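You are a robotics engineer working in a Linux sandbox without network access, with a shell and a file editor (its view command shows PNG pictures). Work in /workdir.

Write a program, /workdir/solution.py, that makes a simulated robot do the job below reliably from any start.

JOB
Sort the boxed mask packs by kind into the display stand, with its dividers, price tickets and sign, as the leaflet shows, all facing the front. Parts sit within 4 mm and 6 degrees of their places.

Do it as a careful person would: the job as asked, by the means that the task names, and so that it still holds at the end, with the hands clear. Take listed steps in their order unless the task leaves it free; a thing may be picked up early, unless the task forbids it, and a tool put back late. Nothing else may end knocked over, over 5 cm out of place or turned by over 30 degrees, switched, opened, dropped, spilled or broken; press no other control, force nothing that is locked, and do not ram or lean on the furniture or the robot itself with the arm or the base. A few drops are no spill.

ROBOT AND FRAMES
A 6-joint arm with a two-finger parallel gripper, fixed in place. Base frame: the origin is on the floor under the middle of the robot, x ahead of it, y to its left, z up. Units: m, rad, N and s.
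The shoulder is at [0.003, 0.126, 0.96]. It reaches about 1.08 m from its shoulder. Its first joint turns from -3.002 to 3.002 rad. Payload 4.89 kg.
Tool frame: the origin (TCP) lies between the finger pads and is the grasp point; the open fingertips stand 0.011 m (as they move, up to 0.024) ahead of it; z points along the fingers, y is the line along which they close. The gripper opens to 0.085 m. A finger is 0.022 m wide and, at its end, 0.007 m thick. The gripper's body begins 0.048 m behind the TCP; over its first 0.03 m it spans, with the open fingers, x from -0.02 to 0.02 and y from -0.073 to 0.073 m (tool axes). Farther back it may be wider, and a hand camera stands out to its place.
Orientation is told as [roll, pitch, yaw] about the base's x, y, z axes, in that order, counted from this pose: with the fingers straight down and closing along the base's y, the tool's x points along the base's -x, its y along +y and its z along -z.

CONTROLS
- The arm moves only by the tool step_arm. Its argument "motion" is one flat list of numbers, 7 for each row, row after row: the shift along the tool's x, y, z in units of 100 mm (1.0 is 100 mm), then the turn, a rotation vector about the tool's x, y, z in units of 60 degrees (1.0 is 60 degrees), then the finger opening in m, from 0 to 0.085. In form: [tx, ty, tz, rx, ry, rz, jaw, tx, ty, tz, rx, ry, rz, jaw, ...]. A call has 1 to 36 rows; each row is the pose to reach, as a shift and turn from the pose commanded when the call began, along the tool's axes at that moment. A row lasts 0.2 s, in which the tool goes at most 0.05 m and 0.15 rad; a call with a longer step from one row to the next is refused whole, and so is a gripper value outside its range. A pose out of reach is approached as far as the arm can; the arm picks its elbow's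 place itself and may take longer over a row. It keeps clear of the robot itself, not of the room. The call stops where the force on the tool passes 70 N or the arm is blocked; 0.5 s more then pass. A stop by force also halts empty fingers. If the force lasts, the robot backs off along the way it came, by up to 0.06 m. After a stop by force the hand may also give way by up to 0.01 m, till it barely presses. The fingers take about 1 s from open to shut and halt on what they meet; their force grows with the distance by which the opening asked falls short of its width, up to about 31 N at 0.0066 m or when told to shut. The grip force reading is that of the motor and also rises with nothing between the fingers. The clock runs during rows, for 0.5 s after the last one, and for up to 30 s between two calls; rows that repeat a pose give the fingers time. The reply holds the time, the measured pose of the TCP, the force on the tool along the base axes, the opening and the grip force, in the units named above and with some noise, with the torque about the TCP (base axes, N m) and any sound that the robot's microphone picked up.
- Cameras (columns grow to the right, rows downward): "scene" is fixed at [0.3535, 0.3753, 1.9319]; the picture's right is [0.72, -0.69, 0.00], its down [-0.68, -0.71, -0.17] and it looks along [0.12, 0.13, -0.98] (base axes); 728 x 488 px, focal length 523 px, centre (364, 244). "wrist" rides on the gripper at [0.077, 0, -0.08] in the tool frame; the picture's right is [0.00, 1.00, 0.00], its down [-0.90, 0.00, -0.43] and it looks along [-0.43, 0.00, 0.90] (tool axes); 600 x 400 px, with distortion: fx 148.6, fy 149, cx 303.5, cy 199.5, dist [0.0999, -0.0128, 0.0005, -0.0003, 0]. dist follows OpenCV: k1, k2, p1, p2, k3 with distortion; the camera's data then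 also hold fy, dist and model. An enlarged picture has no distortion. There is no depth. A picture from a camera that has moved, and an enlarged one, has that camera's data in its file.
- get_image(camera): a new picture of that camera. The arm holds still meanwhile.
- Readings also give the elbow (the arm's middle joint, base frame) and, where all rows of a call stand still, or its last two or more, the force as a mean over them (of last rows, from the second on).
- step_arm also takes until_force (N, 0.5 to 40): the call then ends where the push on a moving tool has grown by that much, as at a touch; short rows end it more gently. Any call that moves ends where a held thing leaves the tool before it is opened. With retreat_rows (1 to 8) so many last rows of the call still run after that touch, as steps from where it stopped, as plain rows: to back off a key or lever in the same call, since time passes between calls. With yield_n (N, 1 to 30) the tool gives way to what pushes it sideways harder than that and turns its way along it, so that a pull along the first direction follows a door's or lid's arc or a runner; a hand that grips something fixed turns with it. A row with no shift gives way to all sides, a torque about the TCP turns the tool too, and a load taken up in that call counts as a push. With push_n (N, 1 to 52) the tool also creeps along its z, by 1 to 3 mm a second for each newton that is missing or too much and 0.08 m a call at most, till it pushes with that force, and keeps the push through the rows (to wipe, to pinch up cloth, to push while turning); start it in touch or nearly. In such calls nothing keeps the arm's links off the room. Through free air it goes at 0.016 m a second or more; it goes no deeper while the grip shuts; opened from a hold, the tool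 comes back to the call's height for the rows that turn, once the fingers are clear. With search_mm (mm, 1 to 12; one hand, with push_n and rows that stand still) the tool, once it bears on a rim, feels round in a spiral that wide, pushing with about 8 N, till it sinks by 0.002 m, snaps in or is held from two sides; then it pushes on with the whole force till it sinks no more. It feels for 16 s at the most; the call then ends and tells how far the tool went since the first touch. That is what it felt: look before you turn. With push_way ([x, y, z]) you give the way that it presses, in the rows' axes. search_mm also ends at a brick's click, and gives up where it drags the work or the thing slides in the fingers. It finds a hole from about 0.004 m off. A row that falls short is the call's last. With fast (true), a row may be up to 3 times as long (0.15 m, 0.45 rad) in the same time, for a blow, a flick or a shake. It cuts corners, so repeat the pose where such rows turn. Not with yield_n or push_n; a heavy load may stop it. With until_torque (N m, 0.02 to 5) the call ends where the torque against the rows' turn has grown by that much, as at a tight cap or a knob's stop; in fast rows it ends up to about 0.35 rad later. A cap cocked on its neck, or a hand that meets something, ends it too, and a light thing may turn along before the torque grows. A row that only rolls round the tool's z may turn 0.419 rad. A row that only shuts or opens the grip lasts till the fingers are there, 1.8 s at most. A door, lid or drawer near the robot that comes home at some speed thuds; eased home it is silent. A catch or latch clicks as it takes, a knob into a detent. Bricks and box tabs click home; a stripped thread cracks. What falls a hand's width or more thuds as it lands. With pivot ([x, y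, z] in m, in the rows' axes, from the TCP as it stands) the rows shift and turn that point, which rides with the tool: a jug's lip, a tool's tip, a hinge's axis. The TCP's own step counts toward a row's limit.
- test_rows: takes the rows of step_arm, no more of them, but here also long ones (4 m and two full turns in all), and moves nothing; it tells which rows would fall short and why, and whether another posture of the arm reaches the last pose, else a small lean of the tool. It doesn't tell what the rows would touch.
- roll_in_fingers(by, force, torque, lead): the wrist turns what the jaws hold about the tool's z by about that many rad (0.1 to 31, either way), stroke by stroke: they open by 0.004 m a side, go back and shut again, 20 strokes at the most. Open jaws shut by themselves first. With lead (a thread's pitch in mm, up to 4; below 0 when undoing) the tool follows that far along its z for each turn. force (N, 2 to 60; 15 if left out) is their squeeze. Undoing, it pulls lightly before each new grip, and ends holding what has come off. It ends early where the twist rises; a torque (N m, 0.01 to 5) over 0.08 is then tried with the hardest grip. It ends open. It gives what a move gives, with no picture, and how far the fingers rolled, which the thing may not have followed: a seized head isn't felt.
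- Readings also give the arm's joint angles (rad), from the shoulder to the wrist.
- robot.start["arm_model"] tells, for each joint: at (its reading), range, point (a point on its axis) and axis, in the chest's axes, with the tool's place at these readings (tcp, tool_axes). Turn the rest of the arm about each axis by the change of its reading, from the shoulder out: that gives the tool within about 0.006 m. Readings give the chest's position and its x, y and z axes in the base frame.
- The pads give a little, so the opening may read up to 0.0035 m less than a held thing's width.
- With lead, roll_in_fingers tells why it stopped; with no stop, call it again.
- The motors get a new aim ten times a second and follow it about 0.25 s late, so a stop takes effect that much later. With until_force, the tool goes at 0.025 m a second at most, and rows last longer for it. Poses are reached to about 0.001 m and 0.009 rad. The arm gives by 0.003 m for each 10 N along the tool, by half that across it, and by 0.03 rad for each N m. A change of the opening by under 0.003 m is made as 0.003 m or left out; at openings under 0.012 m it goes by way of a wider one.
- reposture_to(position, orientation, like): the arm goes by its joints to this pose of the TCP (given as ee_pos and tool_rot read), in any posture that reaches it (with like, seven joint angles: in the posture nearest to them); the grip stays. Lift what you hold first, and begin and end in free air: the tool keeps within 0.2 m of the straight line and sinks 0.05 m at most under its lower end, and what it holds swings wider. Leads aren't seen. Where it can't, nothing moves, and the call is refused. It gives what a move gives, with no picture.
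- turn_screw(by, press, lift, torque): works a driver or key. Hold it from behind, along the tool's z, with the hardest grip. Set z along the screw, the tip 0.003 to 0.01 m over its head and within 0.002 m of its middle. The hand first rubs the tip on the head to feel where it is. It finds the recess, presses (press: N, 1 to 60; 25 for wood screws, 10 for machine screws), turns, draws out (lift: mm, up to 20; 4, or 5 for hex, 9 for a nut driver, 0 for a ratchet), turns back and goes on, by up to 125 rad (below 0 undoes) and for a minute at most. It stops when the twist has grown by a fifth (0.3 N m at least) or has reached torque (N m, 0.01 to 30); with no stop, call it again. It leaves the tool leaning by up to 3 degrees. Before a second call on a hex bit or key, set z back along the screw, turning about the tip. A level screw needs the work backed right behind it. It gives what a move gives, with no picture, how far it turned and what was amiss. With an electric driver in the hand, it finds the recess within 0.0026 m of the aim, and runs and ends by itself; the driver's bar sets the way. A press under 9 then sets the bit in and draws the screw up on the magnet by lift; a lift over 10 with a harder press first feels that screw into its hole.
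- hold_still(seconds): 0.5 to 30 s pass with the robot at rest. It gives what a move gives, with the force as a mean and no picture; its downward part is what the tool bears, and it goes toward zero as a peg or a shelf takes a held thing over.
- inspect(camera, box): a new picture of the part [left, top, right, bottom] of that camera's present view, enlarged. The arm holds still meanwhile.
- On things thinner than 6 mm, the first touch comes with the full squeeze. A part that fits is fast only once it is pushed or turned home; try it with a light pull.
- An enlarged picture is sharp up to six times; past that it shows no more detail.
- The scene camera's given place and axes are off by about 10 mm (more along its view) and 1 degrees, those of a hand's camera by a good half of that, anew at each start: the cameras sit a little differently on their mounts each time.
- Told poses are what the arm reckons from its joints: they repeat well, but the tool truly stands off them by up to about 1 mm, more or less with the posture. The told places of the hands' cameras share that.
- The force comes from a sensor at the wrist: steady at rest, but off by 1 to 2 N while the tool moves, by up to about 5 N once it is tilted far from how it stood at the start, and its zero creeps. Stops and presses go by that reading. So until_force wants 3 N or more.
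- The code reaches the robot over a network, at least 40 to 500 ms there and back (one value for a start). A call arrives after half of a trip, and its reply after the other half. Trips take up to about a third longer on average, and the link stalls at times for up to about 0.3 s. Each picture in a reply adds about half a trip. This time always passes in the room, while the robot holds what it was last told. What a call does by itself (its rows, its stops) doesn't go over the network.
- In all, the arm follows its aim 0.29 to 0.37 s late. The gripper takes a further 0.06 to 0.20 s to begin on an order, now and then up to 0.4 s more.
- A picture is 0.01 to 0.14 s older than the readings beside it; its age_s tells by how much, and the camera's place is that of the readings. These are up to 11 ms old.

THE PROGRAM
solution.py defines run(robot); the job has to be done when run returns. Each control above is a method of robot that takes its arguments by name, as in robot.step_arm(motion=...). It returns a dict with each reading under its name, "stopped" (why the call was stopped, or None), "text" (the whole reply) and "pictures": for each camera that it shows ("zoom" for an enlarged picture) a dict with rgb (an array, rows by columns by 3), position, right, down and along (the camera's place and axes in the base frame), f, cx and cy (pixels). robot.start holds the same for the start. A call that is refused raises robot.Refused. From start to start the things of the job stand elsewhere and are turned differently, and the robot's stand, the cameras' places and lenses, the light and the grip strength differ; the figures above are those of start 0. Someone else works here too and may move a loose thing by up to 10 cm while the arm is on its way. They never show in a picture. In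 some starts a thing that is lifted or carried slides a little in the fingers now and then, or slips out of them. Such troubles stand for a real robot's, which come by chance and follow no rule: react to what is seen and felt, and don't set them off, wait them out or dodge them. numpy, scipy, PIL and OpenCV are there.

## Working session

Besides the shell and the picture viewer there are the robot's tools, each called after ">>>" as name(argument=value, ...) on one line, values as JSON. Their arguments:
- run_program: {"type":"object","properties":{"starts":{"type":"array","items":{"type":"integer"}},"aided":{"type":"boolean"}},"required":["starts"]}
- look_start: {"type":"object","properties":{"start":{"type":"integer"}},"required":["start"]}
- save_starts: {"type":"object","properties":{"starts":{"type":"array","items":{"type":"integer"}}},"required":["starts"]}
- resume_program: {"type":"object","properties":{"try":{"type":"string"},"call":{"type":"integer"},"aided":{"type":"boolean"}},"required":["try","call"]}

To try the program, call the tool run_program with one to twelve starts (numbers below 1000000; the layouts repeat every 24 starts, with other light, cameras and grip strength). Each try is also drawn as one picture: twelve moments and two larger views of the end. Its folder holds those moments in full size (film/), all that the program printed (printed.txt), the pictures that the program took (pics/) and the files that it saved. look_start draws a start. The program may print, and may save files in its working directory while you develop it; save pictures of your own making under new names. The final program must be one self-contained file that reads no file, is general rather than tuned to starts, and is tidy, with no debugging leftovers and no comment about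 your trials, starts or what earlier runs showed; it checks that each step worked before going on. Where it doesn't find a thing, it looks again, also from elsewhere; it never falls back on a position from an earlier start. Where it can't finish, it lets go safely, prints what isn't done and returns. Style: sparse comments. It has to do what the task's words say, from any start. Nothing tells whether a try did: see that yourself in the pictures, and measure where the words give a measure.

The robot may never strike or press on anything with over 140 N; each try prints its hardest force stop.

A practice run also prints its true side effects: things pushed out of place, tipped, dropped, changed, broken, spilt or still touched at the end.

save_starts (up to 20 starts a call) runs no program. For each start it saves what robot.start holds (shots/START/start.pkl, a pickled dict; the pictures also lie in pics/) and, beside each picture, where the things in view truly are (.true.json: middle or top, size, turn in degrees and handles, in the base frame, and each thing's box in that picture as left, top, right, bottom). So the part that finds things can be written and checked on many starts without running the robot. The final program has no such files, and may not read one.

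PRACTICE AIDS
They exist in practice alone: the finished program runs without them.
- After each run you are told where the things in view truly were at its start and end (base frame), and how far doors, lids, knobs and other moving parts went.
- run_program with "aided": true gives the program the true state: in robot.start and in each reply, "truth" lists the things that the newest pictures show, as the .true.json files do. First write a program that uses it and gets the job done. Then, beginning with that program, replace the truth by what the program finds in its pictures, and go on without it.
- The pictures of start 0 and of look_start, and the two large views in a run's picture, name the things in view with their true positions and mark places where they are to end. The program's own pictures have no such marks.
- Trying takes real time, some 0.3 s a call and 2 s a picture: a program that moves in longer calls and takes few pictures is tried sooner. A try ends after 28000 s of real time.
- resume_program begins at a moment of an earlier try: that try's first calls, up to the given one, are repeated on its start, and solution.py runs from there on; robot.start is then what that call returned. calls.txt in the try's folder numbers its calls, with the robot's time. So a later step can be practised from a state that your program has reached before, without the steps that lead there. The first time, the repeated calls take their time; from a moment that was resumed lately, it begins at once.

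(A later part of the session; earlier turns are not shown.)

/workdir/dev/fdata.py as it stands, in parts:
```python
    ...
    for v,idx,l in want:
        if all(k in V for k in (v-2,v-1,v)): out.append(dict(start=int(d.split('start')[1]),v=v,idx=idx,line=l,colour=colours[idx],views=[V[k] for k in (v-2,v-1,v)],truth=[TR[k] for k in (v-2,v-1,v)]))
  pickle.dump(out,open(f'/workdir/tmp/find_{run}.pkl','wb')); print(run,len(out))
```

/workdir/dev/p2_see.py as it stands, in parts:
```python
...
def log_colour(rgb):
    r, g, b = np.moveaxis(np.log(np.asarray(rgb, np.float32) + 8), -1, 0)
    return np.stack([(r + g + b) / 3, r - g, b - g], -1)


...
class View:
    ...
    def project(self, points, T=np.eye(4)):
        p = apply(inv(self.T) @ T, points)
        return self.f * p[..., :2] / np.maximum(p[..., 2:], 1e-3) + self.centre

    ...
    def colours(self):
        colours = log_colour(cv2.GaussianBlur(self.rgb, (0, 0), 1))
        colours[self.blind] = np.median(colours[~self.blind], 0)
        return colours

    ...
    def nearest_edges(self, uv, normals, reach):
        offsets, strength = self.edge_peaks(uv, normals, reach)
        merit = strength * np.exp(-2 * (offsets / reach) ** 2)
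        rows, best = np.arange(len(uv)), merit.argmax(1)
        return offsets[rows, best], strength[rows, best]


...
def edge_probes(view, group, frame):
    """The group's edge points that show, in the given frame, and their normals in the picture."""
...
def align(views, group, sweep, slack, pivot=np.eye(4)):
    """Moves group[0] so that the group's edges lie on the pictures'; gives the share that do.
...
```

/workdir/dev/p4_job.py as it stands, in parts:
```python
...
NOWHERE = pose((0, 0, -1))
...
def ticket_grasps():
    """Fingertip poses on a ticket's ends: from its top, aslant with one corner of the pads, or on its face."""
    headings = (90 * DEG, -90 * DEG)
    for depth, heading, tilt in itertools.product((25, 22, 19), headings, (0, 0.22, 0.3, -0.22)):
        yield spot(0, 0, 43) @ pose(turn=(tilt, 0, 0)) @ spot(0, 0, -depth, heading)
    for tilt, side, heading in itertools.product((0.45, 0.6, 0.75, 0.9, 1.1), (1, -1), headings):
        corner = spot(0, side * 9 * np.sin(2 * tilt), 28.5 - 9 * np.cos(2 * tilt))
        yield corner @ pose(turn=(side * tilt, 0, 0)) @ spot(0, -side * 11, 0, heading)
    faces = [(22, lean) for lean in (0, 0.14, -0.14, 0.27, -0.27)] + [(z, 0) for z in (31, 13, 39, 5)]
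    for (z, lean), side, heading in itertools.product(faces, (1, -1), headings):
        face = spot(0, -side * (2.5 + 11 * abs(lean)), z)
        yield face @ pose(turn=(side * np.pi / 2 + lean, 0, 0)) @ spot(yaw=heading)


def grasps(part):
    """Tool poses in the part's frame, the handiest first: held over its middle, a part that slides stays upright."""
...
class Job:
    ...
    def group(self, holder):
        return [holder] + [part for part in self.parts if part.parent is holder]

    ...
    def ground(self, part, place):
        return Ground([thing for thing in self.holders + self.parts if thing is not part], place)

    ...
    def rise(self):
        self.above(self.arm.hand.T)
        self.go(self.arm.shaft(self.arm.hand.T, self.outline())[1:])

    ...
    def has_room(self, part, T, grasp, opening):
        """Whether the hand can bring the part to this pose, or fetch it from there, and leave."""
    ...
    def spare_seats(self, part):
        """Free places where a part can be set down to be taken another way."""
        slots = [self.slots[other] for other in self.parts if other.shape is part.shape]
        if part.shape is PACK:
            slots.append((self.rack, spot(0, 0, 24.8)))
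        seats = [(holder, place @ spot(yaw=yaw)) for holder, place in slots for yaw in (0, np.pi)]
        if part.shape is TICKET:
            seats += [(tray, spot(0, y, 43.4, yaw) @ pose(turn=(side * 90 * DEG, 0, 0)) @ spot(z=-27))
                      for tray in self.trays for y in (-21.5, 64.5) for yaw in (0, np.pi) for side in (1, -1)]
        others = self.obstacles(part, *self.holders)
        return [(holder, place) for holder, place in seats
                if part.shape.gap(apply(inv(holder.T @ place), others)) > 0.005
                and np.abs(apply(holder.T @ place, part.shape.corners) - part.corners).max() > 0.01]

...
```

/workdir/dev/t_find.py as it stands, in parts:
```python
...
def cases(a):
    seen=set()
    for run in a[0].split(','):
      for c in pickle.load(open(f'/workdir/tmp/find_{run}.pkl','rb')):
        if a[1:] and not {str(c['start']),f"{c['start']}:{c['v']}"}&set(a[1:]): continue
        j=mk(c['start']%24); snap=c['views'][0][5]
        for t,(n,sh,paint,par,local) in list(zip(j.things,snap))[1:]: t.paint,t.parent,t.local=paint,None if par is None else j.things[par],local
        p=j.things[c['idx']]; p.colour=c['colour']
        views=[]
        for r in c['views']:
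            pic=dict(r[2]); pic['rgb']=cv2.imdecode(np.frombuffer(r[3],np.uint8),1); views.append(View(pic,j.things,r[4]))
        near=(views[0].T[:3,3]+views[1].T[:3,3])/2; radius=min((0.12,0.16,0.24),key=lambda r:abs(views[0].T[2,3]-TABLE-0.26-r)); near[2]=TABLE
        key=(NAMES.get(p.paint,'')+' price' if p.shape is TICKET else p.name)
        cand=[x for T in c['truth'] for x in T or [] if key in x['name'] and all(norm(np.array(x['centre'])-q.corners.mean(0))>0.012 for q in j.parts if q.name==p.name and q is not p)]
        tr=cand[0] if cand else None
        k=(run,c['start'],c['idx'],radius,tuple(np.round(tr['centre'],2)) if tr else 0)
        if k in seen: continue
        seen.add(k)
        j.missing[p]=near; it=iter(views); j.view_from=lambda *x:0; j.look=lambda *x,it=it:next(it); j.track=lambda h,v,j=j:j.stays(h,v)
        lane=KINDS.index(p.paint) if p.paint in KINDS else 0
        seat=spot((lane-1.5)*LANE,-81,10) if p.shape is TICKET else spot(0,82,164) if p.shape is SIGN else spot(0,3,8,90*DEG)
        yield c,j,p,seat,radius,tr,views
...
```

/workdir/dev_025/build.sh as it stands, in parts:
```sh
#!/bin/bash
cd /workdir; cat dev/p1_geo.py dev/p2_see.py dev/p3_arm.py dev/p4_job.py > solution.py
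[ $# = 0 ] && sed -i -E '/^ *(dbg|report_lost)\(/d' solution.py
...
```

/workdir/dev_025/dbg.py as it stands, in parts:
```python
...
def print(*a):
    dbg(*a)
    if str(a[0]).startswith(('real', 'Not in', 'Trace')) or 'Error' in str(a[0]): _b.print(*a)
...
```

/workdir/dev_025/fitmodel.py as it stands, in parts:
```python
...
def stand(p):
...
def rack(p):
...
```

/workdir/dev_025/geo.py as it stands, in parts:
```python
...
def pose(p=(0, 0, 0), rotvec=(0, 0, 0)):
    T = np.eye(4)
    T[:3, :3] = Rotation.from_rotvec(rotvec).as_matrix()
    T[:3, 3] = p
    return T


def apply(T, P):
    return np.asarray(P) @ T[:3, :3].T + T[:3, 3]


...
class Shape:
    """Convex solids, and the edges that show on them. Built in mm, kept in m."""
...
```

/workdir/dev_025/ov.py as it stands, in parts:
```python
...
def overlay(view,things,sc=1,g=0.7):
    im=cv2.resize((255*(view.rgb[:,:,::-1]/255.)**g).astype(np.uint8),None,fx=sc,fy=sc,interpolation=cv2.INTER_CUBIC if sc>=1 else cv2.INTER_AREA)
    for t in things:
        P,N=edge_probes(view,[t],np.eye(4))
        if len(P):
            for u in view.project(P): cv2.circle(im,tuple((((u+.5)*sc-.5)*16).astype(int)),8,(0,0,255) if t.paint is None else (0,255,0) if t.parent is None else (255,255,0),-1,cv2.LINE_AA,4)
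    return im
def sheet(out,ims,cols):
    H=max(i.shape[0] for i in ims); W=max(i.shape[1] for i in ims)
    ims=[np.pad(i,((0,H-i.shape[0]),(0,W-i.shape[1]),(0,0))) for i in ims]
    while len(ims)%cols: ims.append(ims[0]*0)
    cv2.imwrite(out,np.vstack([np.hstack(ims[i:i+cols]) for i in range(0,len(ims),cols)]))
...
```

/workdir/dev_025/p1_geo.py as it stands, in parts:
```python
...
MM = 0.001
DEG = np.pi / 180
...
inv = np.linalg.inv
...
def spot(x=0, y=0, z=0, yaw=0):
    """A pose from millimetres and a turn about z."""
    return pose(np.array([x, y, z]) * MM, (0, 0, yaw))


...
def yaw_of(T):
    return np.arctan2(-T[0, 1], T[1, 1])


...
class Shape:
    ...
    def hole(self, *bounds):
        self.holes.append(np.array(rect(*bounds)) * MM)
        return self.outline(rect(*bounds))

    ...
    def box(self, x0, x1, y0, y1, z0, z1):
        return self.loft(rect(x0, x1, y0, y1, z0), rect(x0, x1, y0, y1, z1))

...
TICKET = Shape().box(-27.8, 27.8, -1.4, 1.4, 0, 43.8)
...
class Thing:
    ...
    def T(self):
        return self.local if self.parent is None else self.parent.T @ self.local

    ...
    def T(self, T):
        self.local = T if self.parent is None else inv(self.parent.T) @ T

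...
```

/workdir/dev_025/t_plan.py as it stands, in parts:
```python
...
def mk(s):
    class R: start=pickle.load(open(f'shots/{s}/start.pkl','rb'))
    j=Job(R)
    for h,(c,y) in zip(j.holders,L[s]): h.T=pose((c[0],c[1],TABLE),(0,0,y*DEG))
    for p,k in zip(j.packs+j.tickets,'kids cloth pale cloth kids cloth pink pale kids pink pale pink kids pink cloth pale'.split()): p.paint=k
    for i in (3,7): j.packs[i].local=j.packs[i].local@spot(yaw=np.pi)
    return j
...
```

```bash
cd /workdir; cat > tmp/x2.py <<'EOF'
import sys; sys.path.insert(0,'/workdir/dev')
from t_find import *
for c,j,p,seat,radius,tr,views in cases(a):
    near=j.missing[p]; frame=pose(near,(0,0,yaw_of(j.stand.T))); ground=j.ground(p,near)
    print('near',apply(inv(j.rack.T),near),'stand',apply(inv(j.rack.T),j.stand.T[:3,3]))
    for y in range(40,110,6): print(y,[int(round(1000*(ground.rise(apply(j.rack.T,[[x*MM,y*MM,0]]))))) for x in range(-150,-60,8)])
    p.parent=None; p.local=pose(tr['centre'],(0,0,tr['yaw']*DEG))@pose(turn=(tr['tilt']*DEG,0,0))@pose(-p.shape.middle)
    for v in views: v.things=j.holders+j.parts
    ov.sheet('tmp/a.png',[ov.overlay(v,[p],1.0) for v in views]+[(np.clip(v.colours[...,::-1]*(100,100,40)+(128,128,0),0,255)).astype(np.uint8) for v in views],3)
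EOF
python tmp/x2.py 026 133:115
```

```text
near [-0.10606467  0.01102832 -0.00020436] stand [1.76538054e-03 1.83644452e-01 4.98282502e-05]
40 [2, 2, 2, 2, 2, 2, 2, 2, 2, 2, 2, 2]
46 [2, 2, 2, 2, 2, 2, 2, 2, 2, 2, 2, 2]
52 [-1, -1, -1, -1, -1, 0, 0, 0, 0, 0, 0, 0]
58 [-1, -1, -1, -1, -1, -1, -1, 0, 0, 0, 0, 0]
64 [-1, -1, -1, -1, -1, -1, -1, -1, -1, -1, 0, 0]
70 [-1, -1, -1, -1, -1, -1, -1, -1, -1, -1, -1, -1]
76 [-1, -1, -1, -1, -1, -1, -1, -1, -1, -1, -1, -1]
82 [-1, -1, -1, -1, -1, -1, -1, -1, -1, -1, -1, -1]
88 [-1, -1, -1, -1, -1, -1, -1, -1, -1, -1, -1, -1]
94 [-1, -1, -1, -1, -1, -1, -1, -1, -1, -1, -1, -1]
100 [-1, -1, -1, -1, 9, 9, 9, 22, 22, 22, 22, 22]
106 [21, 21, 21, 21, 21, 21, 21, 21, 21, 21, 22, 22]
```

View /workdir/tmp/a.png

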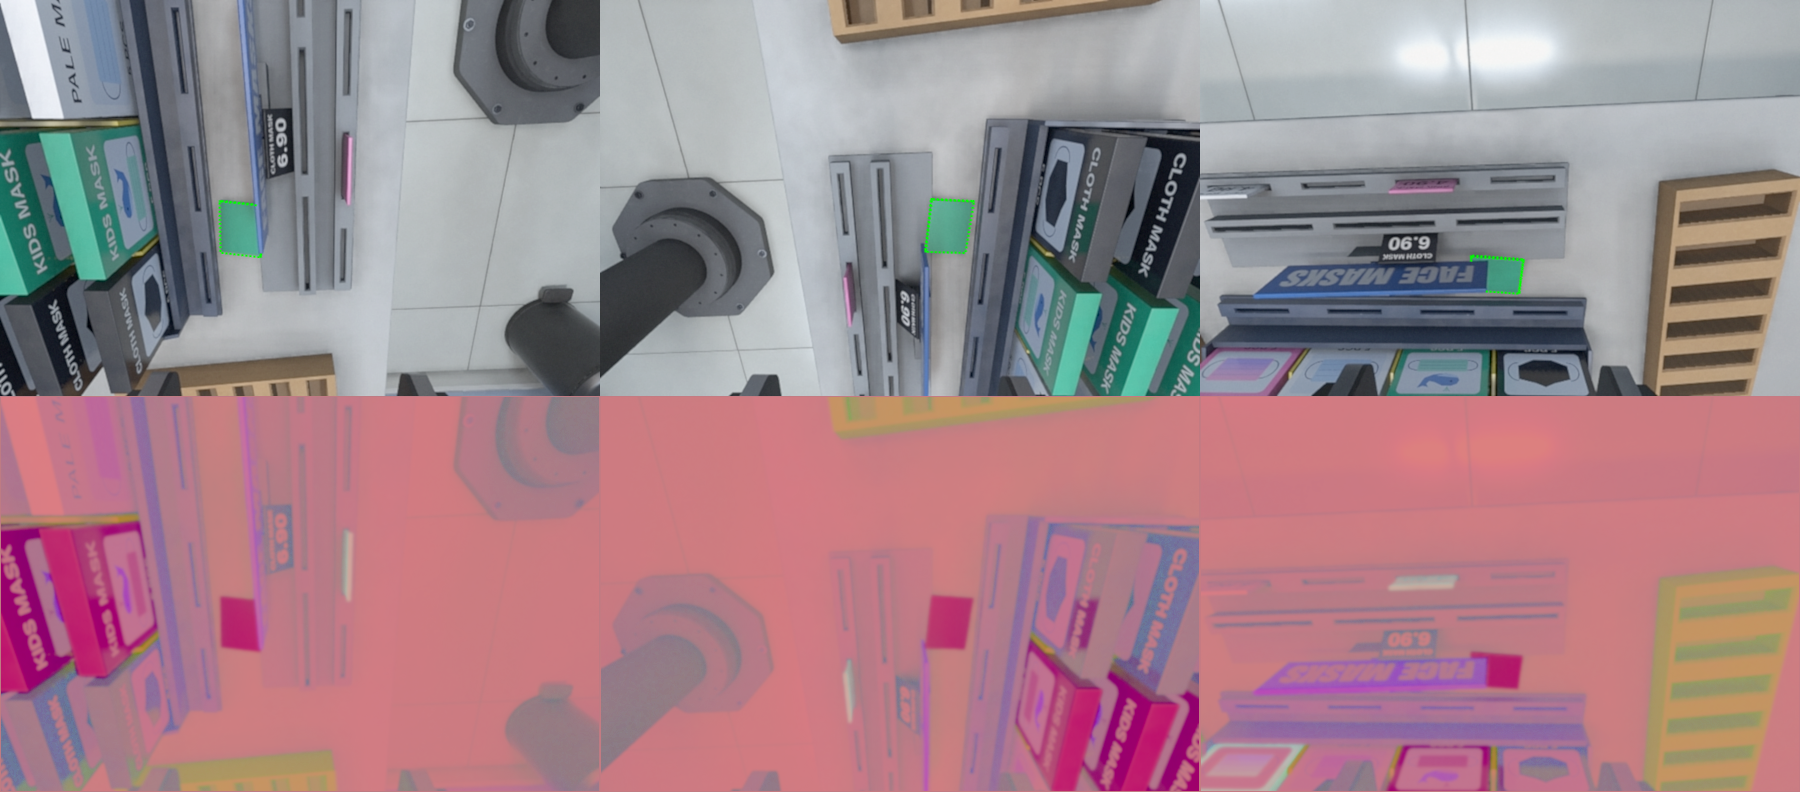

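```bash
cd /workdir; python - <<'EOF'
import re
s=open('dev/fdata.py').read()
s=s.replace("colour=colours[idx],","colour=colours[idx],colours=colours,")
open('dev/fdata.py','w').write(s)
s=open('dev/t_find.py').read()
s=s.replace("p=j.things[c['idx']]; p.colour=c['colour']","p=j.things[c['idx']]\n        for i,col in c['colours'].items(): j.things[i].colour=col")
open('dev/t_find.py','w').write(s)
EOF
python dev/fdata.py 026 025 022; cat > tmp/x3.py <<'EOF'
import sys; sys.path.insert(0,'/workdir/dev')
from t_find import *
np.set_printoptions(precision=2,suppress=True,floatmode='fixed',sign=' ')
rows=[]
for c,j,p,seat,radius,tr,views in cases(a):
    if p.shape is not TICKET or not tr or tr['centre'][2]<0.5 or radius>0.12: continue
    obs=[]
    for v in views:
        uv=v.project(np.array(tr['centre'])); u,w=uv.astype(int)
        if 0<u<590 and 0<w<390: obs.append(log_colour(np.median(v.rgb[w-5:w+6,u-5:u+6].reshape(-1,3),0)))
    rows.append((p.paint,c['start'],p.colour,np.median([q.colour for q in j.packs if q.paint==p.paint],0),np.median(obs,0),tr['tilt']))
for r in sorted(rows,key=lambda r:r[0]): print(*r)
EOF
python tmp/x3.py 026,025,022
```

```text
026 67
025 13
022 57
cloth 129 [ 4.00 -0.06  0.03] [ 4.12 -0.03  0.03] [ 4.26 -0.02  0.03] 82
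cloth 131 [ 4.07 -0.04  0.07] [ 3.86 -0.01  0.07] [ 5.09 -0.01  0.03] 79
cloth 132 [ 4.17 -0.02  0.03] [ 4.18  0.01  0.02] [ 4.88  0.01 -0.01] 90
cloth 133 [ 4.17 -0.07  0.08] [ 4.18 -0.03  0.08] [ 4.65 -0.03  0.06] 31
cloth 134 [ 3.88 -0.06  0.11] [ 3.93 -0.02  0.09] [ 5.06 -0.02  0.05] 73
cloth 135 [ 3.99 -0.04  0.08] [ 3.87 -0.02  0.09] [ 4.08  0.02  0.03] 0
cloth 34 [ 3.99 -0.10  0.10] [ 3.84 -0.08  0.11] [ 4.30 -0.09  0.10] 101
cloth 38 [ 4.09 -0.08  0.10] [ 4.06 -0.05  0.10] [ 4.58 -0.03  0.06] 90
cloth 39 [ 3.84 -0.09  0.10] [ 4.07 -0.06  0.09] [ 4.49 -0.06  0.09] 90
cloth 41 [ 4.03 -0.09  0.10] [ 4.02 -0.03  0.10] [ 3.84 -0.09  0.17] 115
cloth 48 [ 4.05 -0.04  0.08] [ 3.99 -0.01  0.09] [ 4.35 -0.04  0.07] 75
kids 129 [ 4.51 -0.40 -0.09] [ 4.76 -0.93 -0.25] [ 4.73 -0.57 -0.23] 69
kids 131 [ 4.33 -0.34 -0.04] [ 4.46 -0.91 -0.22] [ 4.53 -0.73 -0.22] 90
kids 132 [ 4.52 -0.36 -0.09] [ 4.73 -0.85 -0.24] [ 4.25 -0.07 -0.07] 0
kids 133 [ 4.54 -0.35 -0.04] [ 4.79 -0.90 -0.18] [ 4.61 -0.92 -0.20] 83
kids 134 [ 4.25 -0.42 -0.05] [ 4.54 -0.93 -0.20] [ 4.15 -0.44 -0.11] 15
kids 135 [ 4.36 -0.32 -0.04] [ 4.50 -0.93 -0.20] [ 4.93 -0.24 -0.07] 97
kids 137 [ 4.26 -0.31 -0.06] [ 4.42 -0.94 -0.22] [ 4.79 -0.16 -0.07] 90
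kids 138 [ 4.59 -0.34 -0.05] [ 4.76 -0.96 -0.19] [ 5.06 -0.18 -0.04] 79
kids 116 [ 4.51 -0.30 -0.09] [ 4.72 -0.86 -0.24] [ 5.12 -0.19 -0.10] 48
kids 34 [ 4.33 -0.40 -0.02] [ 4.47 -0.98 -0.19] [ 4.20 -0.36  0.01] 0
kids 35 [ 4.70 -0.39 -0.01] [ 4.84 -1.00 -0.15] [ 5.17 -0.57 -0.07] 90
kids 35 [ 4.70 -0.39 -0.01] [ 4.84 -1.00 -0.15] [ 4.99 -0.57 -0.08] 90
kids 35 [ 4.70 -0.39 -0.01] [ 4.84 -1.00 -0.15] [ 5.02 -0.56 -0.08] 90
kids 35 [ 4.70 -0.39 -0.01] [ 4.84 -1.00 -0.15] [ 5.00 -0.55 -0.08] 90
kids 37 [ 4.50 -0.31 -0.06] [ 4.63 -0.89 -0.22] [ 4.90 -0.45 -0.15] 90
kids 37 [ 4.50 -0.31 -0.06] [ 4.63 -0.89 -0.22] [ 4.85 -0.53 -0.16] 90
kids 37 [ 4.50 -0.31 -0.06] [ 4.63 -0.89 -0.22] [ 4.84 -0.52 -0.16] 90
kids 37 [ 4.50 -0.31 -0.06] [ 4.63 -0.89 -0.22] [ 4.56 -0.73 -0.18] 90
kids 39 [ 4.40 -0.45 -0.04] [ 4.67 -0.96 -0.19] [ 4.63 -0.84 -0.17] 90
kids 41 [ 4.42 -0.37 -0.01] [ 4.61 -0.96 -0.18] [ 4.99 -0.23 -0.02] 101
kids 48 [ 4.36 -0.35 -0.04] [ 4.58 -0.94 -0.21] [ 4.96 -0.22 -0.06] 90
pale 129 [ 4.88 -0.05  0.04] [ 5.41 -0.01  0.00] [ 5.32 -0.01 -0.00] 98
pale 133 [ 4.70 -0.08  0.10] [ 5.45 -0.02  0.04] [ 5.40 -0.02  0.04] 90
pale 135 [ 4.57 -0.05  0.10] [ 5.14 -0.00  0.04] [ 5.11 -0.01  0.05] 78
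pale 136 [ 4.83 -0.07  0.11] [ 5.26 -0.02  0.07] [ 5.32 -0.02  0.08] 90
pale 137 [ 4.41 -0.05  0.08] [ 5.07  0.01  0.02] [ 4.62  0.00  0.05] 127
pale 138 [ 4.88 -0.06  0.08] [ 5.42 -0.02  0.04] [ 4.39 -0.03  0.05] 0
pale 112 [ 4.91 -0.05  0.07] [ 5.37  0.00  0.02] [ 5.22 -0.01  0.04] 90
pale 125 [ 4.73 -0.08  0.10] [ 5.39 -0.01  0.02] [ 4.65 -0.07  0.11] 0
pale 34 [ 4.64 -0.10  0.11] [ 5.19 -0.05  0.05] [ 4.57 -0.07  0.08] 42
pale 38 [ 4.79 -0.08  0.10] [ 5.37 -0.03  0.05] [ 4.60 -0.07  0.08] 11
pale 39 [ 4.75 -0.09  0.10] [ 5.30 -0.04  0.05] [ 4.57 -0.14  0.10] 4
pale 46 [ 4.90 -0.09  0.07] [ 5.42 -0.03  0.02] [ 4.69 -0.08  0.04] 0
pale 48 [ 4.69 -0.05  0.09] [ 5.22 -0.00  0.04] [ 5.29 -0.02  0.06] 90
pale 48 [ 4.69 -0.05  0.09] [ 5.22 -0.00  0.04] [ 4.31 -0.03  0.12] 0
pink 130 [ 4.30  0.46  0.40] [ 5.08  0.61  0.46] [ 4.66  0.25  0.24] 90
pink 131 [ 4.28  0.46  0.35] [ 5.05  0.63  0.41] [ 4.82  0.45  0.31] 73
pink 132 [ 4.48  0.47  0.32] [ 5.15  0.60  0.36] [ 4.58  0.38  0.24] 4
pink 134 [ 4.26  0.45  0.39] [ 5.11  0.62  0.43] [ 4.22  0.11  0.16] 0
pink 135 [ 4.22  0.49  0.39] [ 4.97  0.63  0.44] [ 4.73  0.59  0.43] 48
pink 137 [ 4.10  0.50  0.37] [ 4.89  0.63  0.42] [ 4.29  0.27  0.29] 0
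pink 138 [ 4.46  0.43  0.34] [ 5.22  0.59  0.42] [ 3.88  0.39  0.31] 7
pink 46 [ 4.48  0.40  0.33] [ 5.26  0.55  0.39] [ 5.22  0.37  0.29] 90
pink 48 [ 4.29  0.49  0.38] [ 5.04  0.63  0.44] [ 5.03  0.51  0.37] 97
pink 48 [ 4.29  0.49  0.38] [ 5.04  0.63  0.44] [ 4.84  0.58  0.36] 90
```

```bash
cd /workdir; cat dev/t_flat.py | head -30; cat > tmp/x4.py <<'EOF'
# how robust is the step from a flat seat on a tray to the rack
import sys; sys.path.insert(0,'/workdir/dev'); a=sys.argv[1:]; sys.argv=['x']
from t_plan import *
import collections
for s in map(int,a):
    j=mk(s); seats={}
    steps=list(j.steps())
    for seat,parts in sum(steps[:5],[]):
        p=next(p for p in parts if p not in seats); seats[p]=seat; p.parent,p.local=j.stand,seat
    p=j.tickets[2]; p.parent,p.local=None,NOWHERE
    S=j.spare_seats(p); G=grasps(p); t0=time.time()
    rack=[(h,pl) for h,pl in S if h is j.rack and pl[0,0]>0]; flat=[(h,pl) for h,pl in S if h is not j.rack]
    okr=[i for i,g in enumerate(G) if any(j.has_room(p,h.T@pl,g,68) for h,pl in rack)]
    print('start',s,'rack grasps',okr,'%.1fs'%(time.time()-t0))
    for h,pl in flat:
        res=[[i for i in okr if j.has_room(p,h.T@pl@spot(dx,0,dz),G[i],68)] for dx,dz in ((0,0),(0,-3),(0,-1.5),(0,1.5),(0,3),(2,0))]
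        if any(res): print('  tray',j.trays.index(h),np.round(pl[:3,3]*1000),np.round(pl[:3,1]),res)
EOF
python tmp/x4.py 11 14 15
```

```text
import sys; a=sys.argv[1:]; sys.argv=['x']; sys.path.insert(0,'/workdir/dev')
from t_plan import *
def flat(x,y,z,yaw,up,slope=0): return spot(x,y,z+1.4,yaw*DEG)@pose(turn=(-up*90*DEG+slope*DEG,0,0))@spot(z=-22)
for s in map(int,a):
    j=mk(s); seats={}
    for parts,seat in list(j.steps())[:16]:
        p=next(p for p in parts if p not in seats); seats[p]=seat; p.parent,p.local=j.stand,seat
    p=j.tickets[0]; seat=spot(-51,-81,10); o=f'{s}: '; t0=time.time()
    gap=(inv(j.rack.T)@j.stand.T)[1,3]*1000
    for name,T in [('rail up',j.rack.T@flat(-135,-3,24.8,0,1)),('rail down',j.rack.T@flat(-135,-3,24.8,180,-1)),('front down',j.rack.T@flat(-135,-80,0,10,-1)),('front up',j.rack.T@flat(-135,-80,0,-40,1)),('gap',j.stand.T@flat(-51,-116,0,5,-1)),('gap up',j.stand.T@flat(-51,-116,0,0,1)),('trough',j.rack.T@flat(-45,-14,18,0,1,50))]:
        p.parent,p.local=None,T; o+=f'{name}: {route(j,p,seat)} | '
    print(o,f'gap {gap:.0f} {time.time()-t0:.0f}s')
start 11 rack grasps [0, 1, 2, 3, 4, 5, 6, 8, 9, 10, 11, 12, 13, 14, 15, 16, 17, 18, 19, 20, 21, 22, 23, 24, 25, 28, 29, 32, 33, 36, 37, 41] 1.1s
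  tray 0 [  0. -48.  43.] [ 0.  0. -1.] [[41], [41], [41], [], [], [41]]
  tray 0 [ 0.  5. 43.] [-0. -0. -1.] [[28, 32, 36, 37, 41], [28, 32, 36, 37, 41], [28, 32, 36, 37, 41], [], [], [28, 32, 36, 37, 41]]
  tray 0 [ 0. 92. 43.] [-0. -0. -1.] [[32, 36, 37, 41], [32, 36, 37, 41], [32, 36, 37, 41], [], [], [32, 36, 37, 41]]
  tray 1 [  0. -48.  43.] [ 0.  0. -1.] [[32, 36, 37, 41], [32, 36, 37, 41], [32, 36, 37, 41], [], [], [32, 36, 37, 41]]
  tray 1 [ 0.  5. 43.] [-0. -0. -1.] [[28, 32, 36, 37, 41], [28, 32, 36, 37, 41], [28, 32, 36, 37, 41], [], [], [28, 32, 36, 37, 41]]
  tray 1 [ 0. 38. 43.] [ 0.  0. -1.] [[41], [41], [41], [], [], [41]]
  tray 1 [ 0. 92. 43.] [-0. -0. -1.] [[28, 32, 36, 37, 41], [28, 32, 36, 37, 41], [28, 32, 36, 37, 41], [], [], [28, 32, 36, 37, 41]]
start 14 rack grasps [0, 1, 2, 3, 8, 9, 10, 11, 16, 17, 18, 19, 24, 28, 32] 0.6s
  tray 0 [ 0.  5. 43.] [-0. -0. -1.] [[32], [32], [32], [], [], [32]]
  tray 0 [ 0. 92. 43.] [-0. -0. -1.] [[32], [32], [32], [], [], [32]]
  tray 1 [  0. -48.  43.] [ 0.  0. -1.] [[28, 32], [28, 32], [28, 32], [], [], [28, 32]]
  tray 1 [ 0.  5. 43.] [-0. -0. -1.] [[28, 32], [28, 32], [28, 32], [], [], [28, 32]]
  tray 1 [ 0. 92. 43.] [-0. -0. -1.] [[28, 32], [28, 32], [28, 32], [], [], [28, 32]]
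start 15 rack grasps [0, 1, 2, 3, 8, 9, 10, 11, 16, 17, 18, 19, 24, 28, 32, 36] 0.6s
  tray 0 [ 0.  5. 43.] [-0. -0. -1.] [[28, 32, 36], [28, 32, 36], [28, 32, 36], [], [], [28, 32, 36]]
  tray 0 [ 0. 92. 43.] [-0. -0. -1.] [[32, 36], [32, 36], [32, 36], [], [], [32, 36]]
  tray 1 [  0. -48.  43.] [ 0.  0. -1.] [[32, 36], [32, 36], [32, 36], [], [], [32, 36]]
  tray 1 [ 0.  5. 43.] [-0. -0. -1.] [[28, 32, 36], [28, 32, 36], [28, 32, 36], [], [], [28, 32, 36]]
  tray 1 [ 0. 92. 43.] [-0. -0. -1.] [[28, 32, 36], [28, 32, 36], [28, 32, 36], [], [], [28, 32, 36]]
```

```bash
cd /workdir; sed -i 's/for dx,dz in (.*)\]$/for dx,dz in [(0,z) for z in range(-12,4,2)]]/; s/,res)$/,[len(r) for r in res])/' tmp/x4.py; python tmp/x4.py 11 14 | cut -c1-120
```

```text
start 11 rack grasps [0, 1, 2, 3, 4, 5, 6, 8, 9, 10, 11, 12, 13, 14, 15, 16, 17, 18, 19, 20, 21, 22, 23, 24, 25, 28, 29,
  tray 0 [  0. -48.  43.] [ 0.  0. -1.] [0, 0, 1, 1, 1, 1, 1, 0]
  tray 0 [ 0.  5. 43.] [-0. -0. -1.] [0, 0, 3, 5, 5, 5, 5, 0]
  tray 0 [ 0. 92. 43.] [-0. -0. -1.] [0, 0, 3, 4, 4, 4, 4, 0]
  tray 1 [  0. -48.  43.] [ 0.  0. -1.] [0, 0, 3, 4, 4, 4, 4, 0]
  tray 1 [ 0.  5. 43.] [-0. -0. -1.] [0, 0, 3, 6, 5, 5, 5, 0]
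  tray 1 [ 0. 38. 43.] [ 0.  0. -1.] [0, 0, 1, 1, 1, 1, 1, 0]
  tray 1 [ 0. 92. 43.] [-0. -0. -1.] [0, 0, 3, 5, 5, 5, 5, 0]
start 14 rack grasps [0, 1, 2, 3, 8, 9, 10, 11, 16, 17, 18, 19, 24, 28, 32] 0.6s
  tray 0 [ 0.  5. 43.] [-0. -0. -1.] [0, 0, 0, 1, 1, 1, 1, 0]
  tray 0 [ 0. 92. 43.] [-0. -0. -1.] [0, 0, 0, 1, 1, 1, 1, 0]
  tray 1 [  0. -48.  43.] [ 0.  0. -1.] [0, 0, 0, 3, 2, 2, 2, 0]
  tray 1 [ 0.  5. 43.] [-0. -0. -1.] [0, 0, 0, 3, 2, 2, 2, 0]
  tray 1 [ 0. 92. 43.] [-0. -0. -1.] [0, 0, 0, 2, 2, 2, 2, 0]
```

```bash
cd /workdir; python - <<'EOF'
p='dev/p4_job.py'; s=open(p).read()
def rep(a,b):
    global s
    assert s.count(a)==1,(s.count(a),a)
    s=s.replace(a,b)
rep('''    for tilt, side, heading in itertools.product((0.45, 0.6, 0.75, 0.9, 1.1), (1, -1), headings):
        corner = spot(0, side * 9 * np.sin(2 * tilt), 28.5 - 9 * np.cos(2 * tilt))
''','''    for tilt, z, side, heading in itertools.product((0.45, 0.6, 0.75, 0.9, 1.1), (25.5, 28.5), (1, -1), headings):
        corner = spot(0, side * 9 * np.sin(2 * tilt), z - 9 * np.cos(2 * tilt))
''')
open(p,'w').write(s)
EOF
sed -i 's/range(-12,4,2)/range(-8,8,2)/; s/\[len(r) for r in res\]/[r[0] if r else None for r in res]/' tmp/x4.py; python tmp/x4.py 11 14 | cut -c1-220
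```

```text
start 11 rack grasps [0, 1, 2, 3, 4, 5, 6, 8, 9, 10, 11, 12, 13, 14, 15, 16, 17, 18, 19, 20, 21, 22, 23, 24, 25, 28, 29, 32, 33, 36, 37, 44, 45, 52, 53, 61] 1.4s
  tray 0 [  0. -48.  43.] [ 0.  0. -1.] [61, 61, 61, 61, 61, None, None, None]
  tray 0 [ 0.  5. 43.] [-0. -0. -1.] [52, 36, 36, 32, 32, 32, None, None]
  tray 0 [ 0. 92. 43.] [-0. -0. -1.] [52, 44, 44, 44, 44, None, None, None]
  tray 1 [  0. -48.  43.] [ 0.  0. -1.] [52, 44, 44, 44, 44, None, None, None]
  tray 1 [ 0.  5. 43.] [-0. -0. -1.] [52, 28, 36, 32, 32, 32, None, None]
  tray 1 [ 0. 38. 43.] [ 0.  0. -1.] [61, 61, 61, 61, 61, None, None, None]
  tray 1 [ 0. 92. 43.] [-0. -0. -1.] [52, 36, 36, 32, 32, 32, None, None]
start 14 rack grasps [0, 1, 2, 3, 8, 9, 10, 11, 16, 17, 18, 19, 24, 28, 32, 36, 44] 0.7s
  tray 0 [ 0.  5. 43.] [-0. -0. -1.] [None, 44, 44, 44, 44, None, None, None]
  tray 0 [ 0. 92. 43.] [-0. -0. -1.] [None, 44, 44, 44, 44, None, None, None]
  tray 1 [  0. -48.  43.] [ 0.  0. -1.] [None, 28, 36, 32, 32, 32, None, None]
  tray 1 [ 0.  5. 43.] [-0. -0. -1.] [None, 28, 36, 32, 32, 32, None, None]
  tray 1 [ 0. 92. 43.] [-0. -0. -1.] [None, 36, 36, 32, 32, 32, None, None]
```

```bash
cd /workdir; for s in 131 132 134 135 136 138; do awk '/=== ticket .* tray/{f=1;print; n=0; next} /===/{f=0} f && /align ticket|^seated/{print}' runs/026_start$s/dbg.txt | sed -E 's/ +/ /g; s/\[v[0-9]+ align ticket[0-9]+ f=[0-9]+\]//; s/tilt.*//' | cut -c1-100 | awk '/===/{printf "\n%s %s %s %s | ", $3,$5,$6,$7; next} /seated/{printf "SEAT ...%s %s %s| ", $(NF-3),$(NF-2),$(NF-1); next} {printf "%s %s %s (T %s %s %s)| ", $2,$3,$4,$9,$10,$11}'; done
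```

```text
cloth [ 0. -48. | d=-1.6 0.1 0.1 (T 1.7 -0.3 -0.5)| SEAT ...0.8 0.8 -1.7| d=-0.7 0.0 -1.5 (T 0.6 0.2 0.2)| 
kids [ 0. 5. | d=-1.0 0.1 1.2 (T 1.6 -1.0 0.3)| SEAT ...0.8 0.1 -0.4| d=-0.1 0.0 -0.3 (T 1.1 -0.2 0.4)| 
pink [ 0. -48. | d=-0.2 0.1 0.2 (T 1.0 1.0 -0.1)| SEAT ...0.6 0.7 -0.3| d=-0.6 -0.0 0.7 (T 0.4 0.6 -0.3)| 
pink [ 0. 5. | d=-0.1 -0.2 -0.2 (T 1.0 0.5 -0.4)| SEAT ...-0.9 0.8 0.8| d=-0.8 0.0 0.5 (T -0.0 0.6 0.2)| 
pink [ 0. -48. | d=-0.1 -0.2 -0.1 (T -0.6 0.5 0.4)| SEAT ...1.0 1.2 -0.0| d=-0.4 0.0 0.4 (T 0.6 0.4 -0.3)| 
pink [ 0. 5. | d=-0.1 -0.1 -0.1 (T 1.2 0.4 -0.3)| SEAT ...-0.6 1.1 -0.0| d=-0.3 -0.0 0.0 (T 0.2 0.4 0.2)| 
cloth [ 0. 5. | d=0.6 0.3 0.8 (T -1.0 -0.4 -2.0)| SEAT ...0.0 -0.6 0.9| d=0.6 -0.0 -0.9 (T 0.5 0.6 1.8)| 
cloth [ 0. 5. | d=0.7 0.4 -0.4 (T 0.2 -0.6 0.1)| SEAT ...-0.4 -0.1 -0.4| d=1.1 0.0 0.2 (T -2.3 0.5 -0.4)| 
cloth [ 0. 92. | d=-0.5 -0.1 -0.2 (T -1.1 0.3 -0.2)| SEAT ...-1.1 0.4 -0.4| d=0.9 -0.0 0.9 (T -2.6 0.2 -0.8)| 
cloth [ 0. 5. | d=-0.3 -0.2 -0.3 (T -1.6 0.3 -0.7)| SEAT ...-0.3 0.2 -0.5| d=0.0 0.0 -0.9 (T -1.7 0.6 0.9)| 
kids [ 0. 92. | d=1.1 -0.1 1.4 (T -0.8 -2.2 -0.6)| SEAT ...0.6 -2.4 -0.3| d=0.7 0.0 -0.3 (T 0.7 0.2 0.2)| 
pale [ 0. 5. | d=0.0 -0.3 -0.4 (T -0.3 0.4 0.3)| SEAT ...0.5 0.1 -1.8| d=-0.1 -0.0 -3.1 (T 0.5 0.5 -0.3)| 
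pink [ 0. 5. | d=-0.5 -0.2 -1.6 (T -1.0 2.4 0.5)| SEAT ...0.7 1.3 0.7| d=0.1 0.0 0.9 (T 1.4 0.6 -0.1)| 
pink [ 0. 92. | d=-0.0 -0.2 0.2 (T 1.4 0.7 -0.2)| SEAT ...0.9 0.1 -0.1| d=0.1 0.0 0.2 (T 0.7 0.4 0.5)| 
pink [ 0. 5. | d=0.2 -0.2 0.1 (T 0.7 0.8 0.8)| SEAT ...1.3 0.2 0.5| d=0.6 -0.0 1.0 (T 1.0 0.4 -0.2)| 
pink [ 0. 92. | d=0.1 -0.2 0.3 (T 0.9 0.7 -0.0)| SEAT ...-0.2 0.8 -0.0| d=-0.4 0.0 0.3 (T 0.7 0.3 -0.1)| 
pink [ 0. 5. | d=0.0 -0.2 0.1 (T 0.4 0.8 0.3)| SEAT ...1.2 0.6 0.2| d=0.1 -0.0 0.6 (T 0.8 0.7 -0.1)| 
pink [ 0. 92. | d=-0.1 -0.1 0.4 (T 0.7 0.5 -0.3)| SEAT ...1.0 0.4 -0.4| d=0.6 0.0 0.1 (T 1.0 0.1 0.0)| 
pale [ 0. 5. | d=0.4 0.0 0.3 (T 0.0 -0.3 -0.6)| SEAT ...-0.8 -0.5 -1.3| d=-0.3 0.0 -0.8 (T -1.2 -0.5 -0.2)| 
kids [ 0. -48. | d=-0.1 0.2 0.7 (T -0.6 -0.3 0.6)| SEAT ...-1.3 0.3 0.3| d=-0.4 0.0 -0.5 (T -1.3 0.2 1.2)| 
```

```bash
cd /workdir; sed -i 's/(25.5, 28.5)/(26.5, 28.5)/; s/spot(z=-27))/spot(z=-28))/' dev/p4_job.py; sed -i 's/range(-8,8,2)/range(-3,5,1)/' tmp/x4.py; python tmp/x4.py 11 14 0 17 23 | cut -c1-160
```

```text
start 11 rack grasps [0, 1, 2, 3, 4, 5, 6, 8, 9, 10, 11, 12, 13, 14, 15, 16, 17, 18, 19, 20, 21, 22, 23, 24, 25, 28, 29, 32, 33, 36, 37, 40, 41, 44, 45, 48, 49,
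  tray 0 [  0. -50.  43.] [ 0.  0. -1.] [61, 61, 61, 61, 61, None, None, None]
  tray 0 [ 0.  6. 43.] [-0. -0. -1.] [32, 32, 32, 32, 32, 32, 32, None]
  tray 0 [ 0. 92. 43.] [-0. -0. -1.] [40, 40, 40, 40, 40, 40, 40, None]
  tray 1 [  0. -50.  43.] [ 0.  0. -1.] [40, 40, 40, 40, 40, 40, 40, None]
  tray 1 [ 0.  6. 43.] [-0. -0. -1.] [24, 32, 32, 32, 32, 32, 32, None]
  tray 1 [ 0. 37. 43.] [ 0.  0. -1.] [61, 61, 61, 61, 61, None, None, None]
  tray 1 [ 0. 92. 43.] [-0. -0. -1.] [32, 32, 32, 32, 32, 32, 32, None]
start 14 rack grasps [0, 1, 2, 3, 8, 9, 10, 11, 16, 17, 18, 19, 24, 28, 32, 36, 40, 44] 0.7s
  tray 0 [ 0.  6. 43.] [-0. -0. -1.] [40, 40, 40, 40, 40, 40, 40, None]
  tray 0 [ 0. 92. 43.] [-0. -0. -1.] [40, 40, 40, 40, 40, 40, 40, None]
  tray 1 [  0. -50.  43.] [ 0.  0. -1.] [24, 32, 32, 32, 32, 32, 32, None]
  tray 1 [ 0.  6. 43.] [-0. -0. -1.] [24, 32, 32, 32, 32, 32, 32, None]
  tray 1 [ 0. 92. 43.] [-0. -0. -1.] [32, 32, 32, 32, 32, 32, 32, None]
start 0 rack grasps [0, 1, 2, 3, 8, 9, 10, 11, 16, 17, 18, 19, 24, 28, 32, 36, 40, 44, 48, 52] 0.8s
  tray 0 [ 0.  6. 43.] [-0. -0. -1.] [24, 32, 32, 32, 32, 32, 32, None]
  tray 0 [ 0. 92. 43.] [-0. -0. -1.] [32, 32, 32, 32, 32, 32, 32, None]
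  tray 1 [ 0.  6. 43.] [-0. -0. -1.] [32, 32, 32, 32, 32, 32, 32, None]
  tray 1 [ 0. 92. 43.] [-0. -0. -1.] [32, 32, 32, 32, 32, 32, 32, None]
start 17 rack grasps [0, 1, 2, 3, 8, 9, 10, 11, 16, 17, 18, 19, 24, 28, 32, 36, 40, 44, 48, 52] 0.8s
  tray 0 [ 0.  6. 43.] [-0. -0. -1.] [40, 40, 40, 40, 40, 40, 40, None]
  tray 0 [ 0. 92. 43.] [-0. -0. -1.] [40, 40, 40, 40, 40, 40, 40, None]
  tray 1 [  0. -50.  43.] [ 0.  0. -1.] [40, 40, 40, 40, 40, 40, 40, None]
start 23 rack grasps [0, 1, 2, 3, 8, 9, 10, 11, 16, 17, 18, 19] 0.6s
```

```bash
cd /workdir; grep -A14 "=== ticket cloth stand" runs/026_start131/dbg.txt | grep "print -\|print 1" | tail -3;  grep "   print -\?1" runs/026_start136/dbg.txt runs/026_start133/dbg.txt runs/026_start132/dbg.txt runs/026_start134/dbg.txt | cut -c14- | head -40; cat > tmp/x5.py <<'EOF'
import sys; sys.path.insert(0,'/workdir/dev')
from t_find import *
def rack(h,dx,dy):
    s = Shape().box(-180.6+dx, 180.6-dx, -50.4+dy, 50.4-dy, 0, h)
    s.box(-175, 175, -46.8, -29.2, h, 16.8).box(-175, 175, -8.8, 8.8, h, 24.8)
    for x in (-135, -45, 45, 135): s.hole(x - 30.7, x + 30.7, -41.4, -34.6, 16.8)
    for x in (-120, 0, 120): s.hole(x - 50.2, x + 50.2, -3.5, 3.5, 24.8)
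    return s.box(-40, 40, 29.3, 46.7, h, 33.3)
C=[x for x in cases(a) if x[4]==0.12][::2]
for h in (2,3,4,5,6):
  for dx,dy in ((0,0),(0.6,0.4)):
    tot=[]
    for c,j,p,seat,radius,tr,views in C:
        j.rack.shape=rack(h,dx,dy); T0=j.rack.T
        for v in views: v.things=j.holders+j.parts
        align(views,j.group(j.rack),(1,1,0,0,0,0.3),(4,4,1,.2,.2,1))
        sc=0
        for v in views:
            P,N=edge_probes(v,[j.rack],j.rack.T); m=P[:,2]<0.007
            if m.sum()>5:
                o,st=v.nearest_edges(v.project(P[m],j.rack.T),N[m],2); tot.append((st*np.exp(-(o/0.7)**2)).mean())
        j.rack.T=T0
    print(h,dx,dy,round(np.mean(tot),3))
EOF
python tmp/x5.py 026
```

```text
   print -1.0 [  nan 0.394 0.206]
   print -1.0 [  nan 0.415 0.053]
t136/dbg.txt:   print 1.0 [0.002 0.002 0.003]
t136/dbg.txt:   print 1.0 [0.007 0.008 0.007]
t136/dbg.txt:   print 1.0 [0.005 0.005 0.006]
t136/dbg.txt:   print 1.0 [0.005 0.011 0.008]
t136/dbg.txt:   print 1.0 [  nan 0.003 0.003]
t136/dbg.txt:   print -1.0 [  nan 0.365 0.011]
t133/dbg.txt:   print 1.0 [0.129 0.427 0.041]
t133/dbg.txt:   print 1.0 [0.004 0.205 0.076]
t133/dbg.txt:   print -1.0 [0.003 0.311 0.145]
t133/dbg.txt:   print -1.0 [  nan 0.387 0.141]
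t133/dbg.txt:   print -1.0 [  nan 0.265 0.096]
t133/dbg.txt:   print -1.0 [  nan 0.398 0.142]
t132/dbg.txt:   print 1.0 [0.01  0.257 0.122]
t132/dbg.txt:   print -1.0 [0.018 0.324 0.196]
t132/dbg.txt:   print -1.0 [0.012 0.219 0.147]
t132/dbg.txt:   print -1.0 [0.012 0.28  0.138]
t132/dbg.txt:   print -1.0 [  nan 0.431 0.245]
t132/dbg.txt:   print -1.0 [  nan 0.319 0.182]
t132/dbg.txt:   print -1.0 [  nan 0.4   0.229]
t132/dbg.txt:   print -1.0 [0.047 0.045 0.042]
t134/dbg.txt:   print 1.0 [0.012 0.519 0.336]
t134/dbg.txt:   print -1.0 [0.017 0.273 0.177]
t134/dbg.txt:   print -1.0 [0.01  0.247 0.166]
t134/dbg.txt:   print -1.0 [0.028 0.439 0.325]
t134/dbg.txt:   print -1.0 [0.012 0.281 0.164]
t134/dbg.txt:   print -1.0 [0.029 0.451 0.301]
t134/dbg.txt:   print -1.0 [0.007 0.239 0.148]
t134/dbg.txt:   print -1.0 [0.012 0.317 0.149]
t134/dbg.txt:   print -1.0 [  nan 0.445 0.094]
t134/dbg.txt:   print -1.0 [  nan 0.452 0.132]
t134/dbg.txt:   print -1.0 [  nan 0.449 0.255]
t134/dbg.txt:   print 1.0 [0.055 0.015 0.023]
2 0 0 0.474
2 0.6 0.4 0.415
3 0 0 0.497
3 0.6 0.4 0.443
4 0 0 0.51
4 0.6 0.4 0.482
5 0 0 0.504
5 0.6 0.4 0.507
6 0 0 0.481
6 0.6 0.4 0.506
```

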